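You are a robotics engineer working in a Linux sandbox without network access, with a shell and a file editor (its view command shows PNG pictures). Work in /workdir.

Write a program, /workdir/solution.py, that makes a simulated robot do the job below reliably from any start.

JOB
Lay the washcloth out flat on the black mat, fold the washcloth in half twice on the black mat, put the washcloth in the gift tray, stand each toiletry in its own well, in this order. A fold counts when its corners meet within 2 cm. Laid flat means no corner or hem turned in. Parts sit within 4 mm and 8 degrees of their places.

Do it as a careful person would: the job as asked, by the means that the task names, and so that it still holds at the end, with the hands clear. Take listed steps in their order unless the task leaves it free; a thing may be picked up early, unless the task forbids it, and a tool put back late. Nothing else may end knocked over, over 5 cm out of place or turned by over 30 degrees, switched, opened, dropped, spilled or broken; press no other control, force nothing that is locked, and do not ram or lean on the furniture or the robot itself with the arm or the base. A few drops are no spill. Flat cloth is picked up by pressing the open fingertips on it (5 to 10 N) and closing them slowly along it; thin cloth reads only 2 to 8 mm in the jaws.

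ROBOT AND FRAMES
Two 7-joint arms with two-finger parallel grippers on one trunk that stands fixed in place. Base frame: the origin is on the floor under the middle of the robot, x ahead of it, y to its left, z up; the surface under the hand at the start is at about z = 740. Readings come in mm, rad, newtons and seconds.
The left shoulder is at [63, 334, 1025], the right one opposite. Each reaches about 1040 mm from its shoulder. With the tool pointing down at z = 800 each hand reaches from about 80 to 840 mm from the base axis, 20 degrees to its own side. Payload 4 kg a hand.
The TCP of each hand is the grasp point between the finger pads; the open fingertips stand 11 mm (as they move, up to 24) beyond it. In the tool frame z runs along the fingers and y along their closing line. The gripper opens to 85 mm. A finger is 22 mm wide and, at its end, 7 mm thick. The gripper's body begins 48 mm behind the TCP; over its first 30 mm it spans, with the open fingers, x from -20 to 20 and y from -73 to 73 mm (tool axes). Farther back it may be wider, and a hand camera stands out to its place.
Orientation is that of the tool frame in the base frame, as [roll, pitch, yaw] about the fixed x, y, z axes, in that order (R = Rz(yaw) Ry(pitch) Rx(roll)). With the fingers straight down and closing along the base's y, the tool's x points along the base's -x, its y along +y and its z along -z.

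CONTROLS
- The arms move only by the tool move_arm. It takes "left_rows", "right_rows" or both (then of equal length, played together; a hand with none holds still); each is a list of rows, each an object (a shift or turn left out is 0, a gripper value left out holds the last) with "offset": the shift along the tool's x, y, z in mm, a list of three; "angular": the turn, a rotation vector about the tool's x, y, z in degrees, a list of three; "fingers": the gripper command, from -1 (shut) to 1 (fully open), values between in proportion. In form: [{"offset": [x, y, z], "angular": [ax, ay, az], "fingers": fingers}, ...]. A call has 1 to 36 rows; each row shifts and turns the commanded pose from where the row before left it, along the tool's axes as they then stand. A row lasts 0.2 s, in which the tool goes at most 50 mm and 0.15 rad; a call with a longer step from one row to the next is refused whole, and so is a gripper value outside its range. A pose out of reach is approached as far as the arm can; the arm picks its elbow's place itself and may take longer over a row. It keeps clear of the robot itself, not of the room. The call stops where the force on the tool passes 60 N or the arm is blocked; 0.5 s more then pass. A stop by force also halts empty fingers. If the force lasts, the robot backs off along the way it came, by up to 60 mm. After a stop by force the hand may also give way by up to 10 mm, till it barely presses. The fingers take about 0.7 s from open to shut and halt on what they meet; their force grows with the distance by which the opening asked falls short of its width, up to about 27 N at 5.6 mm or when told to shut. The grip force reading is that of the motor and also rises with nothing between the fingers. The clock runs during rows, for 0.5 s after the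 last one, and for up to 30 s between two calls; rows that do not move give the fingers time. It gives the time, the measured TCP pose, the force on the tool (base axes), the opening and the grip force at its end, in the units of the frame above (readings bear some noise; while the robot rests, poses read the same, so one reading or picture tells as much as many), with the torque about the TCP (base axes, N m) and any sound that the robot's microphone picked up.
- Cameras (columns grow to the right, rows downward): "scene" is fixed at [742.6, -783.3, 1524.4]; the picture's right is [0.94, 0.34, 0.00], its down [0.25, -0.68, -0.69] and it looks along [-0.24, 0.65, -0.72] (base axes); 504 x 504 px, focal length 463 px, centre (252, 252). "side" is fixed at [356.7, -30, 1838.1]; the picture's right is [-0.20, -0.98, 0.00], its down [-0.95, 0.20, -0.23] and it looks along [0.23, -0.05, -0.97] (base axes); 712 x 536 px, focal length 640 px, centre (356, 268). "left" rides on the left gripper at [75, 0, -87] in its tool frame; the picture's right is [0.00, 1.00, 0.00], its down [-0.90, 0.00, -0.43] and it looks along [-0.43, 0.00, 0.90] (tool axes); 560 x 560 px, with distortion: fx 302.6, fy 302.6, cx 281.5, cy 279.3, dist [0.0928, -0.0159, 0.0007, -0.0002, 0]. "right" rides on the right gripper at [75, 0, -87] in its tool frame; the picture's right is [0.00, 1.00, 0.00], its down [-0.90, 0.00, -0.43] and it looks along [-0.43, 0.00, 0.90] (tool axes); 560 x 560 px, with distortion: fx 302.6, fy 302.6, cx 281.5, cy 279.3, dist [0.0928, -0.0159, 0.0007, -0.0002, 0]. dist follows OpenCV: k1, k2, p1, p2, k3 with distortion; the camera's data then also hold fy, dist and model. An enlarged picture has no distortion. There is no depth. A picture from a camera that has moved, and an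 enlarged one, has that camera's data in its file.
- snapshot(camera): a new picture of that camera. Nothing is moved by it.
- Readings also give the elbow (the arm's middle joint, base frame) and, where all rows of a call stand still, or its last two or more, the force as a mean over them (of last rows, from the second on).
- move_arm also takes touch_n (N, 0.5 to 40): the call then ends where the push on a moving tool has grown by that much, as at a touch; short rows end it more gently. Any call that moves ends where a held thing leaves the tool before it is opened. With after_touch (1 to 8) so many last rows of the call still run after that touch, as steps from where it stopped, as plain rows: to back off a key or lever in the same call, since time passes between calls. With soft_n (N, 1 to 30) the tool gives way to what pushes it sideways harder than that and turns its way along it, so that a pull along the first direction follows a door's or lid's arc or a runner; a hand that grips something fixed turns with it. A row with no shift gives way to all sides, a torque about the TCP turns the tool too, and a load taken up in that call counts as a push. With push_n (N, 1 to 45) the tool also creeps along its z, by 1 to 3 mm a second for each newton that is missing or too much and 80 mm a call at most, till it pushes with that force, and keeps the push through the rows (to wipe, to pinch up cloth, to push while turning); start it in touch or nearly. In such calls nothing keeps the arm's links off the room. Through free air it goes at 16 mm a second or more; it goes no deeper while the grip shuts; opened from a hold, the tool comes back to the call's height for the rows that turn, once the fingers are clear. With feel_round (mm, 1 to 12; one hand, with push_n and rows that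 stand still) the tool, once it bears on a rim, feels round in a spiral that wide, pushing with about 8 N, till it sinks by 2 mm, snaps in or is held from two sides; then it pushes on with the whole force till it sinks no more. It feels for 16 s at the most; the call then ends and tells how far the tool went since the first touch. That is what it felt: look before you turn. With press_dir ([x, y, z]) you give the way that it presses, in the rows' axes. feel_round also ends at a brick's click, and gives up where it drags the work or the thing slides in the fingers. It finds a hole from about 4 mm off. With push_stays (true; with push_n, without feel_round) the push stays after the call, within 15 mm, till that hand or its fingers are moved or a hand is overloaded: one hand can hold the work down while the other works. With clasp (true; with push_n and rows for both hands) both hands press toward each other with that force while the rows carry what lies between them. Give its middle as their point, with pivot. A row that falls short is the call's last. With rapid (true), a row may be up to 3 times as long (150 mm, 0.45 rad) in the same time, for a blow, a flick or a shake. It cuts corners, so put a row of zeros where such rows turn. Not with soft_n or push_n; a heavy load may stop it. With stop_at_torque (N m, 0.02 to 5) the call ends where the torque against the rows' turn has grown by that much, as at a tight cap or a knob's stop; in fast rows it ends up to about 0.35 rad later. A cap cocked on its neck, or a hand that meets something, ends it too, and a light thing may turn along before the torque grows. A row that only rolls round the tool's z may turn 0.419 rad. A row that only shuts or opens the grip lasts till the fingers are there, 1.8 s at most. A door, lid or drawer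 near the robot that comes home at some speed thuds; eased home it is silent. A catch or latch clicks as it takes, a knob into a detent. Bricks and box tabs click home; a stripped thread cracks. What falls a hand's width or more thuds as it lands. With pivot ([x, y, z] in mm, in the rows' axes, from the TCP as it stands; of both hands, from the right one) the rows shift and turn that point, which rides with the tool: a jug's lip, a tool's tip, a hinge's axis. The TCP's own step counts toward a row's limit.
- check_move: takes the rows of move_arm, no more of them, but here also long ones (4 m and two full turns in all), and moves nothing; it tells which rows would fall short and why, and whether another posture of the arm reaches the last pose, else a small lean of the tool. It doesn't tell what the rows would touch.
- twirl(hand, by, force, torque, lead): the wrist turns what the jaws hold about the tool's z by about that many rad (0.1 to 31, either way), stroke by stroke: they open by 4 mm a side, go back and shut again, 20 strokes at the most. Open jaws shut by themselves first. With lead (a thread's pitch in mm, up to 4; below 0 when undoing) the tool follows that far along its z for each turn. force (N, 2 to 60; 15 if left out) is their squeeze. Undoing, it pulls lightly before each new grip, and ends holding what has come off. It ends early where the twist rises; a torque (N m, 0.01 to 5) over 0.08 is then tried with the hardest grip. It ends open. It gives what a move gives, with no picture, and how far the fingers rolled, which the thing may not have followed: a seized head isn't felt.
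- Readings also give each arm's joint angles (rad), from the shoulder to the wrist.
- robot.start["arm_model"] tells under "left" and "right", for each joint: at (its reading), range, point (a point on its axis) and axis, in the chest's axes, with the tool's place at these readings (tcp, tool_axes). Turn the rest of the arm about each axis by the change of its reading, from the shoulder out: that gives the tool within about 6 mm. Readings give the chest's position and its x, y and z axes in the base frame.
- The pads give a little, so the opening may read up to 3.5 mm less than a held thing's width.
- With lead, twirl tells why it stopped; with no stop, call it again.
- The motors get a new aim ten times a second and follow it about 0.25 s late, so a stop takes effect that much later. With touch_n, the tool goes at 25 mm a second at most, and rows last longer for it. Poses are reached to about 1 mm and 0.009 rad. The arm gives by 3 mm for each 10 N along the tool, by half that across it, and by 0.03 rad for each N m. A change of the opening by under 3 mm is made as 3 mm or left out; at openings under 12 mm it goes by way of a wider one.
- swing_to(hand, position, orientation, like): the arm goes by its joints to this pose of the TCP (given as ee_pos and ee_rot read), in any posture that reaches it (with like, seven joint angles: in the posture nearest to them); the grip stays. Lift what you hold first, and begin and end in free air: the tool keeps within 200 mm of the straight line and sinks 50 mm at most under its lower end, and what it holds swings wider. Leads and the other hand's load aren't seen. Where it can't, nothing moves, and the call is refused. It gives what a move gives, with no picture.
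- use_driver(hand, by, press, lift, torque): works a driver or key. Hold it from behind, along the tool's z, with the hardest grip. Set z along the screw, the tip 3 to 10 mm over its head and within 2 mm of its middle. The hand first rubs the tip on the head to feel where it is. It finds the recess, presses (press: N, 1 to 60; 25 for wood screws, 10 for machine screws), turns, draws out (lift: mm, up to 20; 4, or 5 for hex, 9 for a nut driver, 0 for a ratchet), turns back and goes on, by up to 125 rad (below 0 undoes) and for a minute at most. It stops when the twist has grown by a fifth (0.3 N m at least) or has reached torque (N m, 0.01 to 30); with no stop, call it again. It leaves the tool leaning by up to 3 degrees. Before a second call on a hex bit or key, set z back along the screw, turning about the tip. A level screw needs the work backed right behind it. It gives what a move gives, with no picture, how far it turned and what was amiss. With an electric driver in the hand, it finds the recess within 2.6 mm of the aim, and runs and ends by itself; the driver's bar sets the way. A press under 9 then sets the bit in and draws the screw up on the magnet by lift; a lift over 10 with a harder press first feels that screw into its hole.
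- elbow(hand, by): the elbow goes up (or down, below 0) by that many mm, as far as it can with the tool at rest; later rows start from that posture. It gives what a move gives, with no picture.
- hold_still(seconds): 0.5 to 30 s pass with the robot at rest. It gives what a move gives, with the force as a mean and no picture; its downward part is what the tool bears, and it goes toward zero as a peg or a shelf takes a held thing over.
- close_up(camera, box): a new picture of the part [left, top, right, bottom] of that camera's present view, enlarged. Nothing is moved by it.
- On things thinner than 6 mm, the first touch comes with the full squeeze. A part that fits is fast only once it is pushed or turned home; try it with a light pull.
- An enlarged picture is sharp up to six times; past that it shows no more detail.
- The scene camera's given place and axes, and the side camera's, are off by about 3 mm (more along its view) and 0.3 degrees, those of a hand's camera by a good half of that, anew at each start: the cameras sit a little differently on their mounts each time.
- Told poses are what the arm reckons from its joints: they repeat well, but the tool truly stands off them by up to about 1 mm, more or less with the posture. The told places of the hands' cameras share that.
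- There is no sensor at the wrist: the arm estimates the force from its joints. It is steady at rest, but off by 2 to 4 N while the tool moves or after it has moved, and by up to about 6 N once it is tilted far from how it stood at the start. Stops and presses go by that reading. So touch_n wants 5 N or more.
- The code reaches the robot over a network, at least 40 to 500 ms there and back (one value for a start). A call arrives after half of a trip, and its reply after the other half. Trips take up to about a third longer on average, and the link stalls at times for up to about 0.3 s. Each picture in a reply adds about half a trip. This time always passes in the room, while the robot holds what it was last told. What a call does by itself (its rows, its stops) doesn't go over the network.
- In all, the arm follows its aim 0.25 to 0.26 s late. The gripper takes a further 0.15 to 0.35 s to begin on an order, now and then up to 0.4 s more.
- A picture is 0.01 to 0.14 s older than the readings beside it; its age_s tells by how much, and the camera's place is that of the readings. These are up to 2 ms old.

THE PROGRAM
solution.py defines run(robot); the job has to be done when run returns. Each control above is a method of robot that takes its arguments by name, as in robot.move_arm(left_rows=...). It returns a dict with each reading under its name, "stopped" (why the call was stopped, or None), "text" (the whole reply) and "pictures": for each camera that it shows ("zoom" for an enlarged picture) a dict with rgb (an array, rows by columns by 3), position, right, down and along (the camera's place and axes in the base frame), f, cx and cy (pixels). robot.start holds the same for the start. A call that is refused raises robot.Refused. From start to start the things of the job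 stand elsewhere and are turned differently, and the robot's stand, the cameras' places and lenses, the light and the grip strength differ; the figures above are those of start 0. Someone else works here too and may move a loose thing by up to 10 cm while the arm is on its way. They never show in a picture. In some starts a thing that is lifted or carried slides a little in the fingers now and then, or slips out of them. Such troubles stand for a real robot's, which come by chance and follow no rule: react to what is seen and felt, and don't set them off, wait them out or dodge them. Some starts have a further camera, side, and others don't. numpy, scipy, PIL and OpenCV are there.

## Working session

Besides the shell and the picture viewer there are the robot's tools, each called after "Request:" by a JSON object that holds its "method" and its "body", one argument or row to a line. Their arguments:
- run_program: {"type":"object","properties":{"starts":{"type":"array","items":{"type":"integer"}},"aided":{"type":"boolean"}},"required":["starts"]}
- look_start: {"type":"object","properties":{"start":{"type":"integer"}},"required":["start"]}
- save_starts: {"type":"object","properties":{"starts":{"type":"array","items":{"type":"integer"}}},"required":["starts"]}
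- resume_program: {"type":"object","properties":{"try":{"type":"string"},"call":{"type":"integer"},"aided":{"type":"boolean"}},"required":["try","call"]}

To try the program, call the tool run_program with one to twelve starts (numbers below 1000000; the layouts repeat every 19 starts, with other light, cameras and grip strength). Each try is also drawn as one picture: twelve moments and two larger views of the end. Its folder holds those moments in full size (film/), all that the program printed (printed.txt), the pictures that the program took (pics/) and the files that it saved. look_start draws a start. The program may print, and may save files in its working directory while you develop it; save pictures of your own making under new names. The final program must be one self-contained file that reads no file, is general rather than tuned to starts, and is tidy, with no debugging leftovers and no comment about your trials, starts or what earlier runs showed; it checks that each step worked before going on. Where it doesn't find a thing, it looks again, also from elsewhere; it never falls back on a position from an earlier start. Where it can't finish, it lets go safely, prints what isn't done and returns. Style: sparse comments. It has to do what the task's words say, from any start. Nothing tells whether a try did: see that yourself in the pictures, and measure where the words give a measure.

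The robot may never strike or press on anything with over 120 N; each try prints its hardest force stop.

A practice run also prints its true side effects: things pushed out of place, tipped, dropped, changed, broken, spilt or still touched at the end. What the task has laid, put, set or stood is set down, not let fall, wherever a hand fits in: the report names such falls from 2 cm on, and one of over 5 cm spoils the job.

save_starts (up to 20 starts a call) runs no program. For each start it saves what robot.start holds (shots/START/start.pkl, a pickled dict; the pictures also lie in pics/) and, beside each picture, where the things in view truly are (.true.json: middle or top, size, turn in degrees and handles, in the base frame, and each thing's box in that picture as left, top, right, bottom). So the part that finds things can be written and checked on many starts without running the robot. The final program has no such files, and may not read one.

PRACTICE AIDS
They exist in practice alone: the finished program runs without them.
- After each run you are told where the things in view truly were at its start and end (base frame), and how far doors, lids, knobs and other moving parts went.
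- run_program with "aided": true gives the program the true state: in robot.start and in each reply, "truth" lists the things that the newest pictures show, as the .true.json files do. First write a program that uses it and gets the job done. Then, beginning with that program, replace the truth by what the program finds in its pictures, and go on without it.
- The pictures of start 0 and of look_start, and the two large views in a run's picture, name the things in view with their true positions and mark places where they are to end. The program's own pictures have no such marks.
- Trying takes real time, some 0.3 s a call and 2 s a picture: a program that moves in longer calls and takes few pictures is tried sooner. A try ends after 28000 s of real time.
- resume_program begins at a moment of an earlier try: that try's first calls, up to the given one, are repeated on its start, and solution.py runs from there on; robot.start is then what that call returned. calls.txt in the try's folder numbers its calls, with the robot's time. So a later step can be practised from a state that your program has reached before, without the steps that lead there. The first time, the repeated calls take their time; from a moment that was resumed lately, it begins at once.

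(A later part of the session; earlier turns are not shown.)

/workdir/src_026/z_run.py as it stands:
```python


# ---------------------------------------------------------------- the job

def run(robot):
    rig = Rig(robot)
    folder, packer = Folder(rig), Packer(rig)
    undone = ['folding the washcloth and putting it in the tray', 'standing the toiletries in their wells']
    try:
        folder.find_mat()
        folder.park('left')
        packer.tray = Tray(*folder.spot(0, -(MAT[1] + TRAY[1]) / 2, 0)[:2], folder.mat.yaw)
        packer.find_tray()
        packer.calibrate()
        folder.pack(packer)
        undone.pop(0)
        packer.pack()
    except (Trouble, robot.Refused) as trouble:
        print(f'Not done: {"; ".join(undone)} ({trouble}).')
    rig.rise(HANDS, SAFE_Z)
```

```bash
cd /workdir; cat src/c_trayvis.py src/d_itemvis.py src/z_run.py dev/shim.py
```

```text
# ---------------------------------------------------------------- seeing the tray

TRAY = vec(270, 210)
TRAY_TOP = TABLE + 36
TRAY_FLOOR = TABLE + 6
WELL_FLOOR = TABLE + 18
WELL_ROW = 91.7
COMPARTMENT = -40.0
WELLS = {'toner bottle': (79.9, 17), 'cream jar': (30.9, 22), 'soap carton': (-14.2, (25, 13)),
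         'serum bottle': (-51.3, 13.5), 'balm stick': (-85.3, 10)}


def ring(size, z, x=0.0, y=0.0, pitch=3.0):
    """Points round a level circle (a radius) or rectangle (two half sides), and their outward normals."""
    if np.isscalar(size):
        normals = np.array([toward(a) for a in np.linspace(0, 360, max(24, int(6.3 * size / pitch)), endpoint=False)])
        return normals * size + vec(x, y, z), normals
    points, normals = [], []
    for a in (0, 90, 180, 270):
        out, along = toward(a) * at(size, 0), toward(a + 90) * at(size, 0)
        for s in np.linspace(-1, 1, int(2 * norm(along) / pitch) + 2):
            points.append(out + s * along)
            normals.append(toward(a))
    return np.array(points) + vec(x, y, z), np.array(normals)


def tray_edges():
    """The edges of the tray's top face in the tray's own frame, with normals that point off that face."""
    holes = [ring((88, 97), TRAY_TOP, COMPARTMENT, pitch=6)]
    holes += [ring(size, TRAY_TOP - 1, WELL_ROW, y) for y, size in WELLS.values()]
    points, normals = ring(TRAY / 2, TRAY_TOP, pitch=6)
    return np.vstack([points] + [p for p, _ in holes]), np.vstack([normals] + [-n for _, n in holes])


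class Site:
    """Where a thing with known edges is. The edges' normals point from their light side to the dark."""

    EDGES = NORMALS = None

    def __init__(self, x, y, yaw):
        self.centre, self.yaw, self.R = vec(x, y, 0), yaw, turn(UP, yaw)

    def spot(self, x, y, z):
        return self.centre + self.R @ vec(x, y, z)

    def local(self, points):
        return (points - self.centre) @ self.R

    def edges(self):
        return self.centre + self.EDGES @ self.R.T, self.NORMALS @ self.R.T

    def moved(self, x, y, yaw):
        return type(self)(self.centre[0] + x, self.centre[1] + y, self.yaw + yaw)


class Tray(Site):
    EDGES, NORMALS = tray_edges()


class Mat(Site):
    EDGES, NORMALS = ring(MAT / 2, MAT_TOP, pitch=6) * vec(1, -1)[:, None, None]


def search_tray(view, near, reach):
    """The best match for the tray's edges within `reach` of the tray `near`."""
    cell, half = 2.5, 70
    steps = np.arange(-half - int(reach / cell), half + int(reach / cell) + 1) * cell
    grid = near.centre + np.stack(np.broadcast_arrays(steps[:, None], steps, TRAY_TOP), -1)
    light = np.log(view.sample(cv2.GaussianBlur(view.rgb[..., 1].astype(np.float32), (0, 0), 1), grid) + 10)
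    slope = np.dstack([ndimage.gaussian_filter(light, 1, order) for order in ((1, 0), (0, 1))])
    slope *= view.inside(view.project(grid), 10)[..., None] / (np.linalg.norm(slope, axis=2, keepdims=True) + 0.02)
    found = []
    for yaw in near.yaw + np.arange(-36, 37, 2):
        points, normals = Tray(0, 0, yaw).edges()
        pattern = np.zeros((2 * half + 1, 2 * half + 1, 2), np.float32)
        np.add.at(pattern, tuple(np.round(points[:, :2].T / cell).astype(int) + half), -normals[:, :2])
        match = cv2.matchTemplate(slope, pattern, cv2.TM_CCORR)
        i, j = np.unravel_index(match.argmax(), match.shape)
        found.append((match.max(), *grid[i + half, j + half, :2], yaw))
    return Tray(*max(found)[1:])


def trace_edges(view, site, shown, reach):
    """Which of the shown edge points have an edge in the picture within `reach`, and its pixels."""
    points, normals = site.edges()
    wall = ((view.origin - points) * normals).sum(1) / (view.origin[2] - TRAY_TOP) * (TRAY_TOP - TABLE)
    grazed = (wall > 0) & (wall < reach + 1) & (points[:, 2] == TRAY_TOP)
    index = np.flatnonzero(shown & ~grazed & view.inside(view.project(points), 10))
    if not len(index):
        return index, np.zeros((0, 2)), 0.0
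    offsets = np.arange(-reach - 2, reach + 2, 0.1)
    lines = points[index, None] + offsets[:, None] * normals[index, None]
    light = view.sample(cv2.GaussianBlur(view.rgb[..., 1].astype(np.float32), (0, 0), 0.8), lines)
    fall = -ndimage.gaussian_filter1d(light, 4, order=1)
    best = 20 + fall[:, 20:-20].argmax(1)
    rows = np.arange(len(index))
    good = (light[rows, best - 18] > 1.05 * light[rows, best + 18] + 2) & (np.abs(offsets[best]) < reach - 0.2)
    return index[good], view.project(lines[rows, best])[good], good.mean()


def edge_errors(view, site, index, pixels):
    points, normals = (part[index] for part in site.edges())
    return ((view.on_plane(pixels, points[:, 2:]) - points) * normals).sum(1)


def fit_site(view, site, shown, off=5):
    """The site moved onto its edges in the picture, or None if too few of them are there."""
    for reach in (off, 2.5):
        index, pixels, share = trace_edges(view, site, shown, reach)
        if len(index) < 40:
            return None
        fit = optimize.least_squares(lambda v: np.r_[edge_errors(view, site.moved(*v), index, pixels), 0.1 * v],
                                     np.zeros(3), loss='soft_l1', f_scale=0.3)
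        site = site.moved(*fit.x)
    log('TRAY', site.centre[:2], site.yaw, len(index), share, np.mean(np.abs(fit.fun) < 1.5), np.median(np.abs(fit.fun)))  # DEV
    return site if share * np.mean(np.abs(fit.fun) < 1.5) > 0.5 else None


def mount_error(sightings):
    """How the camera sits off its told place, from views of a site taken with the hand turned several ways."""
    traces = [trace_edges(view, site, shown, 3)[:2] for view, site, shown in sightings]
    site = sightings[0][1]

    def errors(v):
        misses = [edge_errors(view.adjusted(v[3:]), site.moved(*v[:3]), *trace)
                  for (view, _, _), trace in zip(sightings, traces)]
        return np.concatenate(misses + [v[3:] * vec(0.3, 0.3, 0.3, 3, 3, 3)])

    fit = optimize.least_squares(errors, np.zeros(9), loss='soft_l1', f_scale=0.3)
    log('MOUNT', str(np.round(fit.x[3:], 2).tolist()), site.moved(*fit.x[:3]).centre, np.median(np.abs(fit.fun)))  # DEV
    return fit.x[3:] if np.median(np.abs(fit.fun)) < 0.4 and norm(fit.x[3:6]) < 10 else None


def colour_cast(view, tray):
    """The chroma of the grey table beside the tray."""
    places = [[tray.spot(x, y, TABLE) for x in range(-120, 180, 10)] for y in range(-240, -130, 10)]
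    return np.median(chroma(view.sample(cv2.blur(view.rgb.astype(np.float32), (5, 5)), places)), (1, 2))


# ---------------------------------------------------------------- seeing the toiletries

# Hue and its tolerance in degrees, and the least strength, in the plane of `chroma`.
COLOURS = {'gold': (-78, 25, 0.3), 'orange': (-31, 21, 0.22), 'blue': (136, 25, 0.11),
           'purple': (66, 22, 0.14), 'green': (-144, 25, 0.14)}
# The parts from the foot up: colour, radius or half sides, bottom, top.
PARTS = {'toner bottle': (('blue', 16, 0, 72), ('gold', 10.3, 72, 90)),
         'cream jar': (('white', 21, 0, 28), ('gold', 20.3, 28, 40)),
         'soap carton': (('green', (12, 24), 0, 50),),
         'serum bottle': (('orange', 12.5, 0, 52), ('gold', 7.5, 52, 76)),
         'balm stick': (('purple', 9, 0, 41), ('gold', 8.7, 41, 62))}


class Colours(dict):
    """For each colour, how much each pixel of a view has it, from 0 to 1; under 'white', the log brightness."""

    def __init__(self, view, cast):
        super().__init__()
        self.view = view
        rgb = cv2.GaussianBlur(view.rgb.astype(np.float32), (0, 0), 0.7)
        red, blue = chroma(rgb)
        red, blue = red - cast[0], blue - cast[1]
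        hue, strength = np.degrees(np.arctan2(blue, red)), np.hypot(red, blue)
        hue += 12 * np.clip((rgb[..., 0] - 180) / 75, 0, 1) * (blue < -0.3)  # bright orange pales toward yellow
        for name, (wanted, tolerance, least) in COLOURS.items():
            self[name] = (np.clip((tolerance - np.abs(wrap(hue - wanted))) / 8 + 0.5, 0, 1)
                          * np.clip((strength / least - 1) * 1.7 + 0.5, 0, 1)).astype(np.float32)
        self['white'] = np.log(rgb[..., 1] + 10)
        self['gold'][self.glare(rgb)] = 1

    def glare(self, rgb):
        """Small round patches where a cap mirrors a lamp."""
        bright = (rgb[..., 0] > max(215, 0.93 * rgb[..., 0].max())) & (rgb[..., 1] > 195)
        _, labels, stats, _ = cv2.connectedComponentsWithStats(np.uint8(bright), connectivity=4)
        extent = stats[:, 2:4].max(1)
        small = extent * (self.view.origin[2] - TABLE - 60) / self.view.focal[0] < 60
        return bright & (small & (stats[:, cv2.CC_STAT_AREA] > 0.25 * extent ** 2))[labels]


@functools.lru_cache(None)
def rims(size, low, high):
    return np.vstack([ring(size, z, pitch=3 if np.isscalar(size) else 99)[0] for z in (low, high)])


class Thing:
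    """A toiletry: the middle of its foot, its axes with z from foot to top, and how much of it a well hides."""

    def __init__(self, name, foot, R, hidden=0.0):
        self.name, self.foot, self.R, self.hidden = name, foot, R, hidden
        self.parts = [(colour, size, max(low, hidden), high) for colour, size, low, high in PARTS[name]]
        self.main = next(part for part in self.parts if part[0] != 'white')
        self.height = self.parts[-1][3]
        self.middle = self.point(self.height / 2)
        self.round = np.isscalar(self.main[1])
        self.size = np.r_[2 * np.broadcast_to(self.parts[0][1], 2), self.height]
        self.upright = R[2, 2] > 0.98
        self.score = self.quality = 0.0

    def point(self, height):
        return self.foot + self.R[:, 2] * height

    def moved(self, shift, rotation=np.eye(3)):
        """Shifted, and turned about its middle."""
        R = rotation @ self.R
        return Thing(self.name, self.middle + shift - R[:, 2] * self.height / 2, R, self.hidden)

    def resting(self, floor):
        return self.moved(UP * (floor - self.lowest()))

    def carried(self, before, after):
        """Where it is once the hand that holds it has gone from one pose to another."""
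        rotation = after[1] @ before[1].T
        return Thing(self.name, after[0] + rotation @ (self.foot - before[0]), rotation @ self.R)

    def surface(self):
        rings = [ring(size, z, pitch=6)[0] for _, size, low, high in self.parts for z in np.linspace(low, high, 5)]
        return self.foot + np.vstack(rings) @ self.R.T

    def lowest(self):
        return self.foot[2] + min(np.vstack([rims(*part[1:]) for part in self.parts]) @ self.R[2])

    def hulls(self, view):
        return [cv2.convexHull(view.project(self.foot + rims(*part[1:]) @ self.R.T).astype(np.float32))[:, 0]
                for part in self.parts]

    def match(self, colours):
        """How well the parts' outlines divide their colours from the rest of the picture, up to 1."""
        view = colours.view
        scale = view.focal[0] / max(60, (self.middle - view.origin) @ view.axes[2])
        offsets = np.maximum(vec(0.4, 0.9, 1.8, 3.5) * scale, vec(0.7, 1.2, 1.8, 2.5))
        total = 0.0
        for (colour, *_), hull in zip(self.parts, self.hulls(view)):
            sides = np.roll(hull, -1, 0) - hull
            lengths = np.linalg.norm(sides, axis=1) + 1e-6
            run = np.r_[0, np.cumsum(lengths)]
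            marks = (np.arange(120) + 0.5) * run[-1] / 120
            k = np.searchsorted(run, marks) - 1
            along = sides[k] / lengths[k, None]
            points = hull[k] + along * (marks - run[k])[:, None]
            probes = np.float32(points + np.r_[-offsets, offsets][:, None, None] * along[:, ::-1] * (1, -1))
            values = cv2.remap(colours[colour], probes[..., 0], probes[..., 1], cv2.INTER_LINEAR,
                               borderMode=cv2.BORDER_REPLICATE)
            steps = (values[:4] - values[4:]) * view.inside(points)
            total += np.minimum(2 * np.abs(steps[:2]), 0.3).mean() if colour == 'white' else steps.mean()
        return total / len(self.parts)

    def coverage(self, colours):
        """For each coloured part, how much more of its colour lies where it shows than just round it."""
        view = colours.view
        hulls = self.hulls(view)
        margin = int(np.ceil(3 * view.focal[0] / norm(self.middle - view.origin)))
        labels = np.zeros(view.rgb.shape[:2], np.uint8)
        from_top = (view.origin - self.point(self.parts[0][3])) @ self.R[:, 2] > 0
        for k in range(len(hulls))[::1 if from_top else -1]:
            cv2.fillConvexPoly(labels, np.int32(hulls[k] * 16), k + 1, shift=4)
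        found = []
        for k, (colour, *_) in enumerate(self.parts):
            inside = labels == k + 1
            around = (cv2.dilate(np.uint8(inside), None, iterations=margin) > 0) & ~inside
            if colour != 'white':
                found.append(colours[colour][inside].mean() - colours[colour][around].mean() if around.any() else 0.0)
        return found


def fit_thing(thing, sights, shifts, turns=(), step=4.0, finest=0.12):
    """Climbs to the pose that matches best, shifting along and turning about the given axes."""
    def score(candidate):
        return np.mean([candidate.match(colours) for colours in sights])

    def nudged(amounts):
        shift = sum((a * axis for a, axis in zip(amounts, shifts)), np.zeros(3))
        spin = sum((a * axis for a, axis in zip(amounts[len(shifts):], turns)), np.zeros(3))
        return thing.moved(shift, Rot.from_rotvec(spin / 28).as_matrix())

    turns = [axis for axis in turns if not (thing.round and abs(axis @ thing.R[:, 2]) > 0.95)]
    n = len(shifts) + len(turns)
    amounts = np.zeros(n)
    for size in (step, -step / 2):
        amounts = optimize.minimize(lambda v: -score(nudged(v)), amounts, method='Nelder-Mead', options={
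            'initial_simplex': amounts + size * np.vstack([np.zeros(n), np.eye(n)]), 'xatol': finest, 'fatol': 1}).x
    best = nudged(amounts)
    best.score = score(best)
    best.quality = np.mean([best.coverage(colours) for colours in sights], 0).min()
    return best


def patches(colours, name):
    """The middles of the patches that have the main colour of this toiletry."""
    colour = next(part[0] for part in PARTS[name] if part[0] != 'white')
    _, _, stats, middles = cv2.connectedComponentsWithStats(np.uint8(colours[colour] > 0.5))
    sizes = stats[:, cv2.CC_STAT_AREA] * ((colours.view.origin[2] - TABLE) / colours.view.focal[0]) ** 2
    return [middles[k] for k in np.argsort(-sizes) if k and 40 < sizes[k] < 12000][:16]


def attitudes(name):
    """The ways the toiletry can stand or lie."""
    yaws = [turn(UP, yaw) for yaw in range(0, 360, 15)]
    lying = [R @ turn((0, 1, 0), 90) for R in yaws]
    if np.isscalar(PARTS[name][0][1]):
        return [np.eye(3)] + lying + [turn((0, 1, 0), 180)] * (PARTS[name][0][0] == 'white')
    return yaws[:12] + lying[:12]


LEANS = [turn(UP, yaw) @ turn((0, 1, 0), tilt) for yaw in range(0, 360, 30) for tilt in (30, 60, 120)]


def search_thing(name, sights, ways, floors, turns=(UP,)):
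    """Poses the toiletry may have, resting in one of `ways` at one of the heights `floors`, the best first."""
    guesses = []
    for R, floor in itertools.product(ways, floors):
        model = Thing(name, np.zeros(3), R).resting(floor)
        centre = model.point(np.mean(model.main[2:]))
        for colours in sights:
            if name not in colours:
                colours[name] = patches(colours, name)
            for pixel in colours[name]:
                place = colours.view.on_plane(pixel, centre[2])
                behind = unit(at(place - colours.view.origin, 0)) * (14 if R[2, 2] < -0.5 else 0)
                thing = model.moved(place + behind - centre)
                guesses.append((np.mean([thing.match(c) for c in sights]), thing))
    guesses.sort(key=lambda guess: -guess[0])
    found = []
    for kind in (1, 0, -1):
        found += [fit_thing(thing, sights, np.eye(3)[:2 + (len(floors) > 1)], turns, finest=0.25)
                  for thing in [thing for _, thing in guesses if round(thing.R[2, 2]) == kind][:5]]
    log('SEARCH', name, *[(t.middle, t.R[2, 2], t.score, t.quality) for t in sorted(found, key=lambda t: -t.score)[:1]])  # DEV
    return sorted(filter(convincing, found), key=lambda thing: -thing.score)


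def convincing(thing):
    return thing.quality > (0.64 if thing.main is thing.parts[-1] and thing.R[2, 2] > -0.5 else 0.35)


def read_label(carton, sights):
    """The carton's pose, turned so that the longer line of its print is the upper one."""
    view = max((colours.view for colours in sights), key=lambda v: abs(unit(v.origin - carton.middle) @ carton.R[:, 0]))
    face = carton.middle + carton.R[:, 0] * np.sign((view.origin - carton.middle) @ carton.R[:, 0]) * carton.size[0] / 2
    steps = np.arange(-21.5, 21.6, 0.25)
    readings = []
    for quarter in (0, 90):
        turned = carton.moved(0, turn(carton.R[:, 0], quarter))
        light = view.sample(view.rgb[..., 1].astype(np.float32),
                            face + steps[:, None, None] * turned.R[:, 2] + steps[:, None] * turned.R[:, 1])
        light = ndimage.gaussian_filter(light, (1.5, 3)) + 1
        ink = np.maximum(0.98 - light / ndimage.grey_closing(light, (33, 1)), 0)
        bands = ndimage.uniform_filter1d(ink, 20, 0)
        upper, lower = max(zip(bands[72:], bands), key=lambda lines: min(line.sum() for line in lines))
        lengths = [(line > 0.4 * line[40:-40].mean()).sum() for line in (upper, lower)]
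        readings.append((min(upper.sum(), lower.sum()), quarter + 180 * (lengths[0] < lengths[1])))
        log('LABEL', readings[-1], lengths)  # DEV
    return carton.moved(0, turn(carton.R[:, 0], max(readings)[1]))


# ---------------------------------------------------------------- the job

def run(robot):
    rig = Rig(robot)
    packer = Packer(rig)
    folder = Folder(rig, packer)
    undone = ['folding the washcloth and putting it in the tray', 'standing the toiletries in their wells']
    try:
        folder.find_mat()
        folder.park('left')
        packer.tray = Tray(*folder.spot(0, -(MAT[1] + TRAY[1]) / 2, 0)[:2], folder.mat.yaw)
        packer.find_tray()
        packer.calibrate()
        if not folder.pack():
            print('Not done: the corners of the folded washcloth are more than 2 cm apart.')
        undone.pop(0)
        packer.pack()
    except Trouble as trouble:
        print(f'Not done: {"; ".join(undone)} ({trouble}).')
    rig.rise(HANDS, SAFE_Z)

import time as _time
_LOG = open('log.txt', 'w'); _T0 = _time.time(); _N = [0]; VERBOSE = [1]
np.set_printoptions(precision=1, suppress=True, linewidth=200)
def _fmt(x):
    if isinstance(x, (float, np.floating)): return '%.2f' % x
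    if isinstance(x, np.ndarray): return str(np.round(x.astype(float), 1).tolist())
    if isinstance(x, (list, tuple)): return '(' + ', '.join(_fmt(v) for v in x) + ')'
    return str(x)
def log(*a):
    _LOG.write(' '.join(_fmt(x) for x in a) + '\n'); _LOG.flush()
_PREV = {}
def truth(rig, name, key='centre'):
    for t in rig.state.get('truth') or []:
        if t['name'] == name and key in t: return t
def note(rig, name, rep):
    _N[0] += 1
    s = '#%d %s' % (_N[0], name[:5])
    if 't' in rep:
        s += ' t=%.1f r=%d' % (rep['t'], _time.time() - _T0)
        for h in HANDS:
            cur = np.array(rep[h + '_ee_pos'] + [rep[h + '_width'], rep[h + '_gripper_force'] / 3, rep[h + '_joint angles'][6] * 30])
            if h not in _PREV or np.abs(cur - _PREV[h]).max() > 0.7:
                s += ' | %s %s F%s w%.1f g%.0f' % (h[0].upper(), rep[h + '_ee_pos'], rep[h + '_force'], rep[h + '_width'], rep[h + '_gripper_force'])
                if VERBOSE[0] > 1: s += ' q%s' % np.round(rep[h + '_joint angles'], 1).tolist()
            _PREV[h] = cur
        t = truth(rig, 'washcloth')
        if t:
            c = np.array(t['own_corners']).astype(int)
            if 'c' not in _PREV or np.abs(c - _PREV['c']).max() > 1:
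                s += ' | C ' + ' '.join(','.join(map(str, v)) for v in c) + ' o%.2f top%d' % (t['lies_open'], t['top_z']); _PREV['c'] = c
    for t in rep.get('truth') or []:
        if (t['name'] in PARTS or t['name'] == 'gift tray') and 'centre' in t:
            c = np.array(t['centre'] + [t['tilt']])
            if t['name'] not in _PREV or np.abs(c - _PREV[t['name']]).max() > 0.5:
                p, R = rig.pose('right'); rel = (c[:3] - p) @ R
                s += ' | %s %s' % (t['name'][:4], c.astype(int).tolist()) + (' in%s' % np.round(rel, 1).tolist() if norm(rel) < 60 else '')
            _PREV[t['name']] = c
    log(s.replace(', ', ','))
    for l in rep['text'].split('\n'):
        if not l.startswith(('t:', 'left_', 'right_', 'chest', 'taken')) and 'joints allow' not in l and 'of its own' not in l:
            log('   >>', l.split('; the commanded')[0][:220])
def show(rig, cam, Pt, r):
    if not SHOW[0]: return
    if cam not in _PREV:
        try: _PREV[cam] = View(rig.robot.start['pictures'][cam]) if cam in rig.robot.start['pictures'] else View(rig.call('snapshot', camera=cam)['pictures'][cam])
        except Exception: return
    view = _PREV[cam]; uv = view.project(Pt + r * np.vstack([np.eye(3), -np.eye(3)]))
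    half = min((uv.max(0) - uv.min(0)).max() / 2, view.size.min() / 2)
    mid = np.clip((uv.max(0) + uv.min(0)) / 2, half, view.size - half)
    v = rig.call('close_up', camera=cam, box=[int(round(v)) for v in (*(mid - half), *(mid + half))])['pictures']['zoom']
    cv2.imwrite('show_%03d.jpg' % _N[0], v['rgb'][..., ::-1])
SHOW = [1]
def corners(rig): return np.array(truth(rig, 'washcloth')['own_corners'], float)
P = {}
def log_corners(rig, cs):
    C = corners(rig) if truth(rig, 'washcloth') else np.zeros((1, 3))
    for c in cs:
        k = np.argmin(np.linalg.norm((C - c.point)[:, :2], axis=1))
        log('CORNER', c.point[:2], 'true', k, 'err', int(norm((C[k] - c.point)[:2])), 'score', int(c.score), 'h', int(c.height), 'ang', int(c.angle), 'rad', c.radius, 'len', *c.lengths)
KEYS = {(533, 50): 0, (576, 190): 1, (500, 269): 2, (501, 239): 3, (543, 120): 4, (518, 142): 5, (517, 175): 6, (492, 203): 7, (484, 289): 8, (415, 148): 9, (477, 183): 10, (546, 161): 11, (496, 231): 12, (527, 84): 13, (628, 76): 14, (514, 306): 15, (538, 110): 16, (471, 199): 17, (534, 263): 18}
def layout(rig):
    m = np.array(truth(rig, 'washcloth')['centre'][:2])
    return KEYS[min(KEYS, key=lambda k: norm(m - k))]
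def result(rig, tag, view=None):
    t = truth(rig, 'washcloth')
    if view is not None: cv2.imwrite('view_%s.jpg' % tag, view.rgb[..., ::-1])
    if not t: return
    C = corners(rig); D = np.linalg.norm((C[:, None] - C)[..., :2], axis=2); D3 = np.linalg.norm(C[:, None] - C, axis=2)
    s = ''
    if tag.startswith('f1'):
        for i in np.argsort(-C[:, 1])[[0, 3]]:
            j = np.argsort(D[i])[1]; a, b = (i, j) if C[i, 2] > C[j, 2] else (j, i); s += ' %d-%d%s' % (a, b, (C[a] - C[b]).astype(int).tolist())
    else:
        o = np.argsort(C[:, 2]); s = 'maxxy %d max3 %d ' % (D.max(), D3.max()) + str((C[o] - C[o[0]]).astype(int)[1:].tolist())
    log('RESULT', tag, '#%d' % _N[0], s.replace(', ', ','), 'open', t['lies_open'], 'top', int(t['top_z']), t['centre'], '' if view is None else box_round(cloth_outline(view, 752)))

import pickle
_D = open('d.pkl', 'wb')
def keep(rig, hand, view):
    pickle.dump(dict(kind='view', n=_N[0], hand=hand, pose=rig.pose(hand), width=rig.width(hand), origin=view.origin, axes=view.axes, truth=rig.state.get('truth'), cast=P.get('cast')), _D); _D.flush()
def log_miss(rig, part):
    for h in part: pickle.dump(dict(kind='miss', n=_N[0], hand=h, goal=part[h][-1], pose=rig.pose(h), stopped=rig.state['stopped']), _D)
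def flat_result(rig, tag):
    t = truth(rig, 'washcloth')
    if not t: return
    C = corners(rig); c = C - C.mean(0); o = np.argsort(np.arctan2(c[:, 1], c[:, 0]) % (2 * np.pi)); c = c[o]
    log('RESULT', tag, '#%d' % _N[0], 'open', t['lies_open'], 'top', int(t['top_z']), 'spans', str(np.linalg.norm((c - np.roll(c, 1, 0))[:, :2], axis=1).astype(int)), 'diag', str((np.linalg.norm((c[:2] - c[2:])[:, :2], axis=1) / 2 ** .5).astype(int)), 'z', str((C[o, 2] - 745).astype(int)), 'at', str(C.mean(0)[:2].astype(int)), 'yaw %d' % (heading(c[0] - c[3]) - 90))
def stack(rig, tag, yaw, view=None):
    t = truth(rig, 'washcloth')
    if not t: return
    if view is not None:
        cv2.imwrite('%s_%03d.jpg' % (tag, _N[0]), view.rgb[..., ::-1])
        pickle.dump(dict(kind='stack', tag=tag, n=_N[0], view=view.__dict__, C=corners(rig)[P['order']], yaw=yaw, par={k: v for k, v in P.items()}), _D); _D.flush()
    C = corners(rig)[P['order']] @ turn(UP, yaw); D = np.linalg.norm((C[:, None] - C)[..., :2], axis=2)
    s = str(np.round([C[1] - C[0], C[2] - C[3]]).astype(int).tolist()) + ' max %d' % max(D[0, 1], D[2, 3]) if tag[:2] == 'f1' else str(np.round(C[1:] - C[0]).astype(int).tolist()) + ' max %d' % D.max()
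    o = None if view is None else cloth_outline(view, 754)
    log('RESULT', tag, '#%d' % _N[0], s.replace(', ', ','), 'top', int(t['top_z']), '' if o is None else '%s fill %.2f' % (box_round(o)[1].astype(int), area(o) / box_round(o)[1].prod()))
def order_corners(rig):
    if truth(rig, 'washcloth'):
        c = corners(rig) - corners(rig).mean(0); P['order'] = [int(np.argmax(c @ toward(a))) for a in (135, 45, -45, -135)]
def log_layers(rig, view, top, outer, way):
    if not truth(rig, 'washcloth') or 'order' not in P: log('LAYERS', top, outer); return
    C = corners(rig)[P['order']]; k = 2 if wrap(way) < 0 else 1 if norm(C[0] - C[3]) > 150 else 3
    A = np.array([toward(way - 45), toward(way + 45)]); near = C[np.linalg.norm(C - C[k], axis=1) < 80]
    log('LAYERS', k, 'top err', None if top is None else A @ (top - C[k]), 'outer err', A @ outer - (near @ A.T).max(0))
    pickle.dump(dict(kind='layers', n=_N[0], view=view.__dict__, c=C[k], outer=outer, way=way), _D); _D.flush()

def log_thing(rig, tag, th):
    t = truth(rig, th.name)
    log('THING' if tag == 'spot' else 'RESULT', tag, th.name[:4], th.middle, 'tilt %d' % np.degrees(np.arccos(np.clip(th.R[2, 2], -1, 1))), 'q', th.score, th.quality, *(() if not t else ('err', th.middle - t['centre'], 'tilt', t['tilt'])))
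P.update(h0=7, inset=53, fine=4, h1=9, jaws2=60, x2=-10, over2=13.5, dx2=2, bite3=44, x3=-10, step3=17, tilt3=20, t1=-15, t2=-8, fine2=5, h2=16, aim=2)
```

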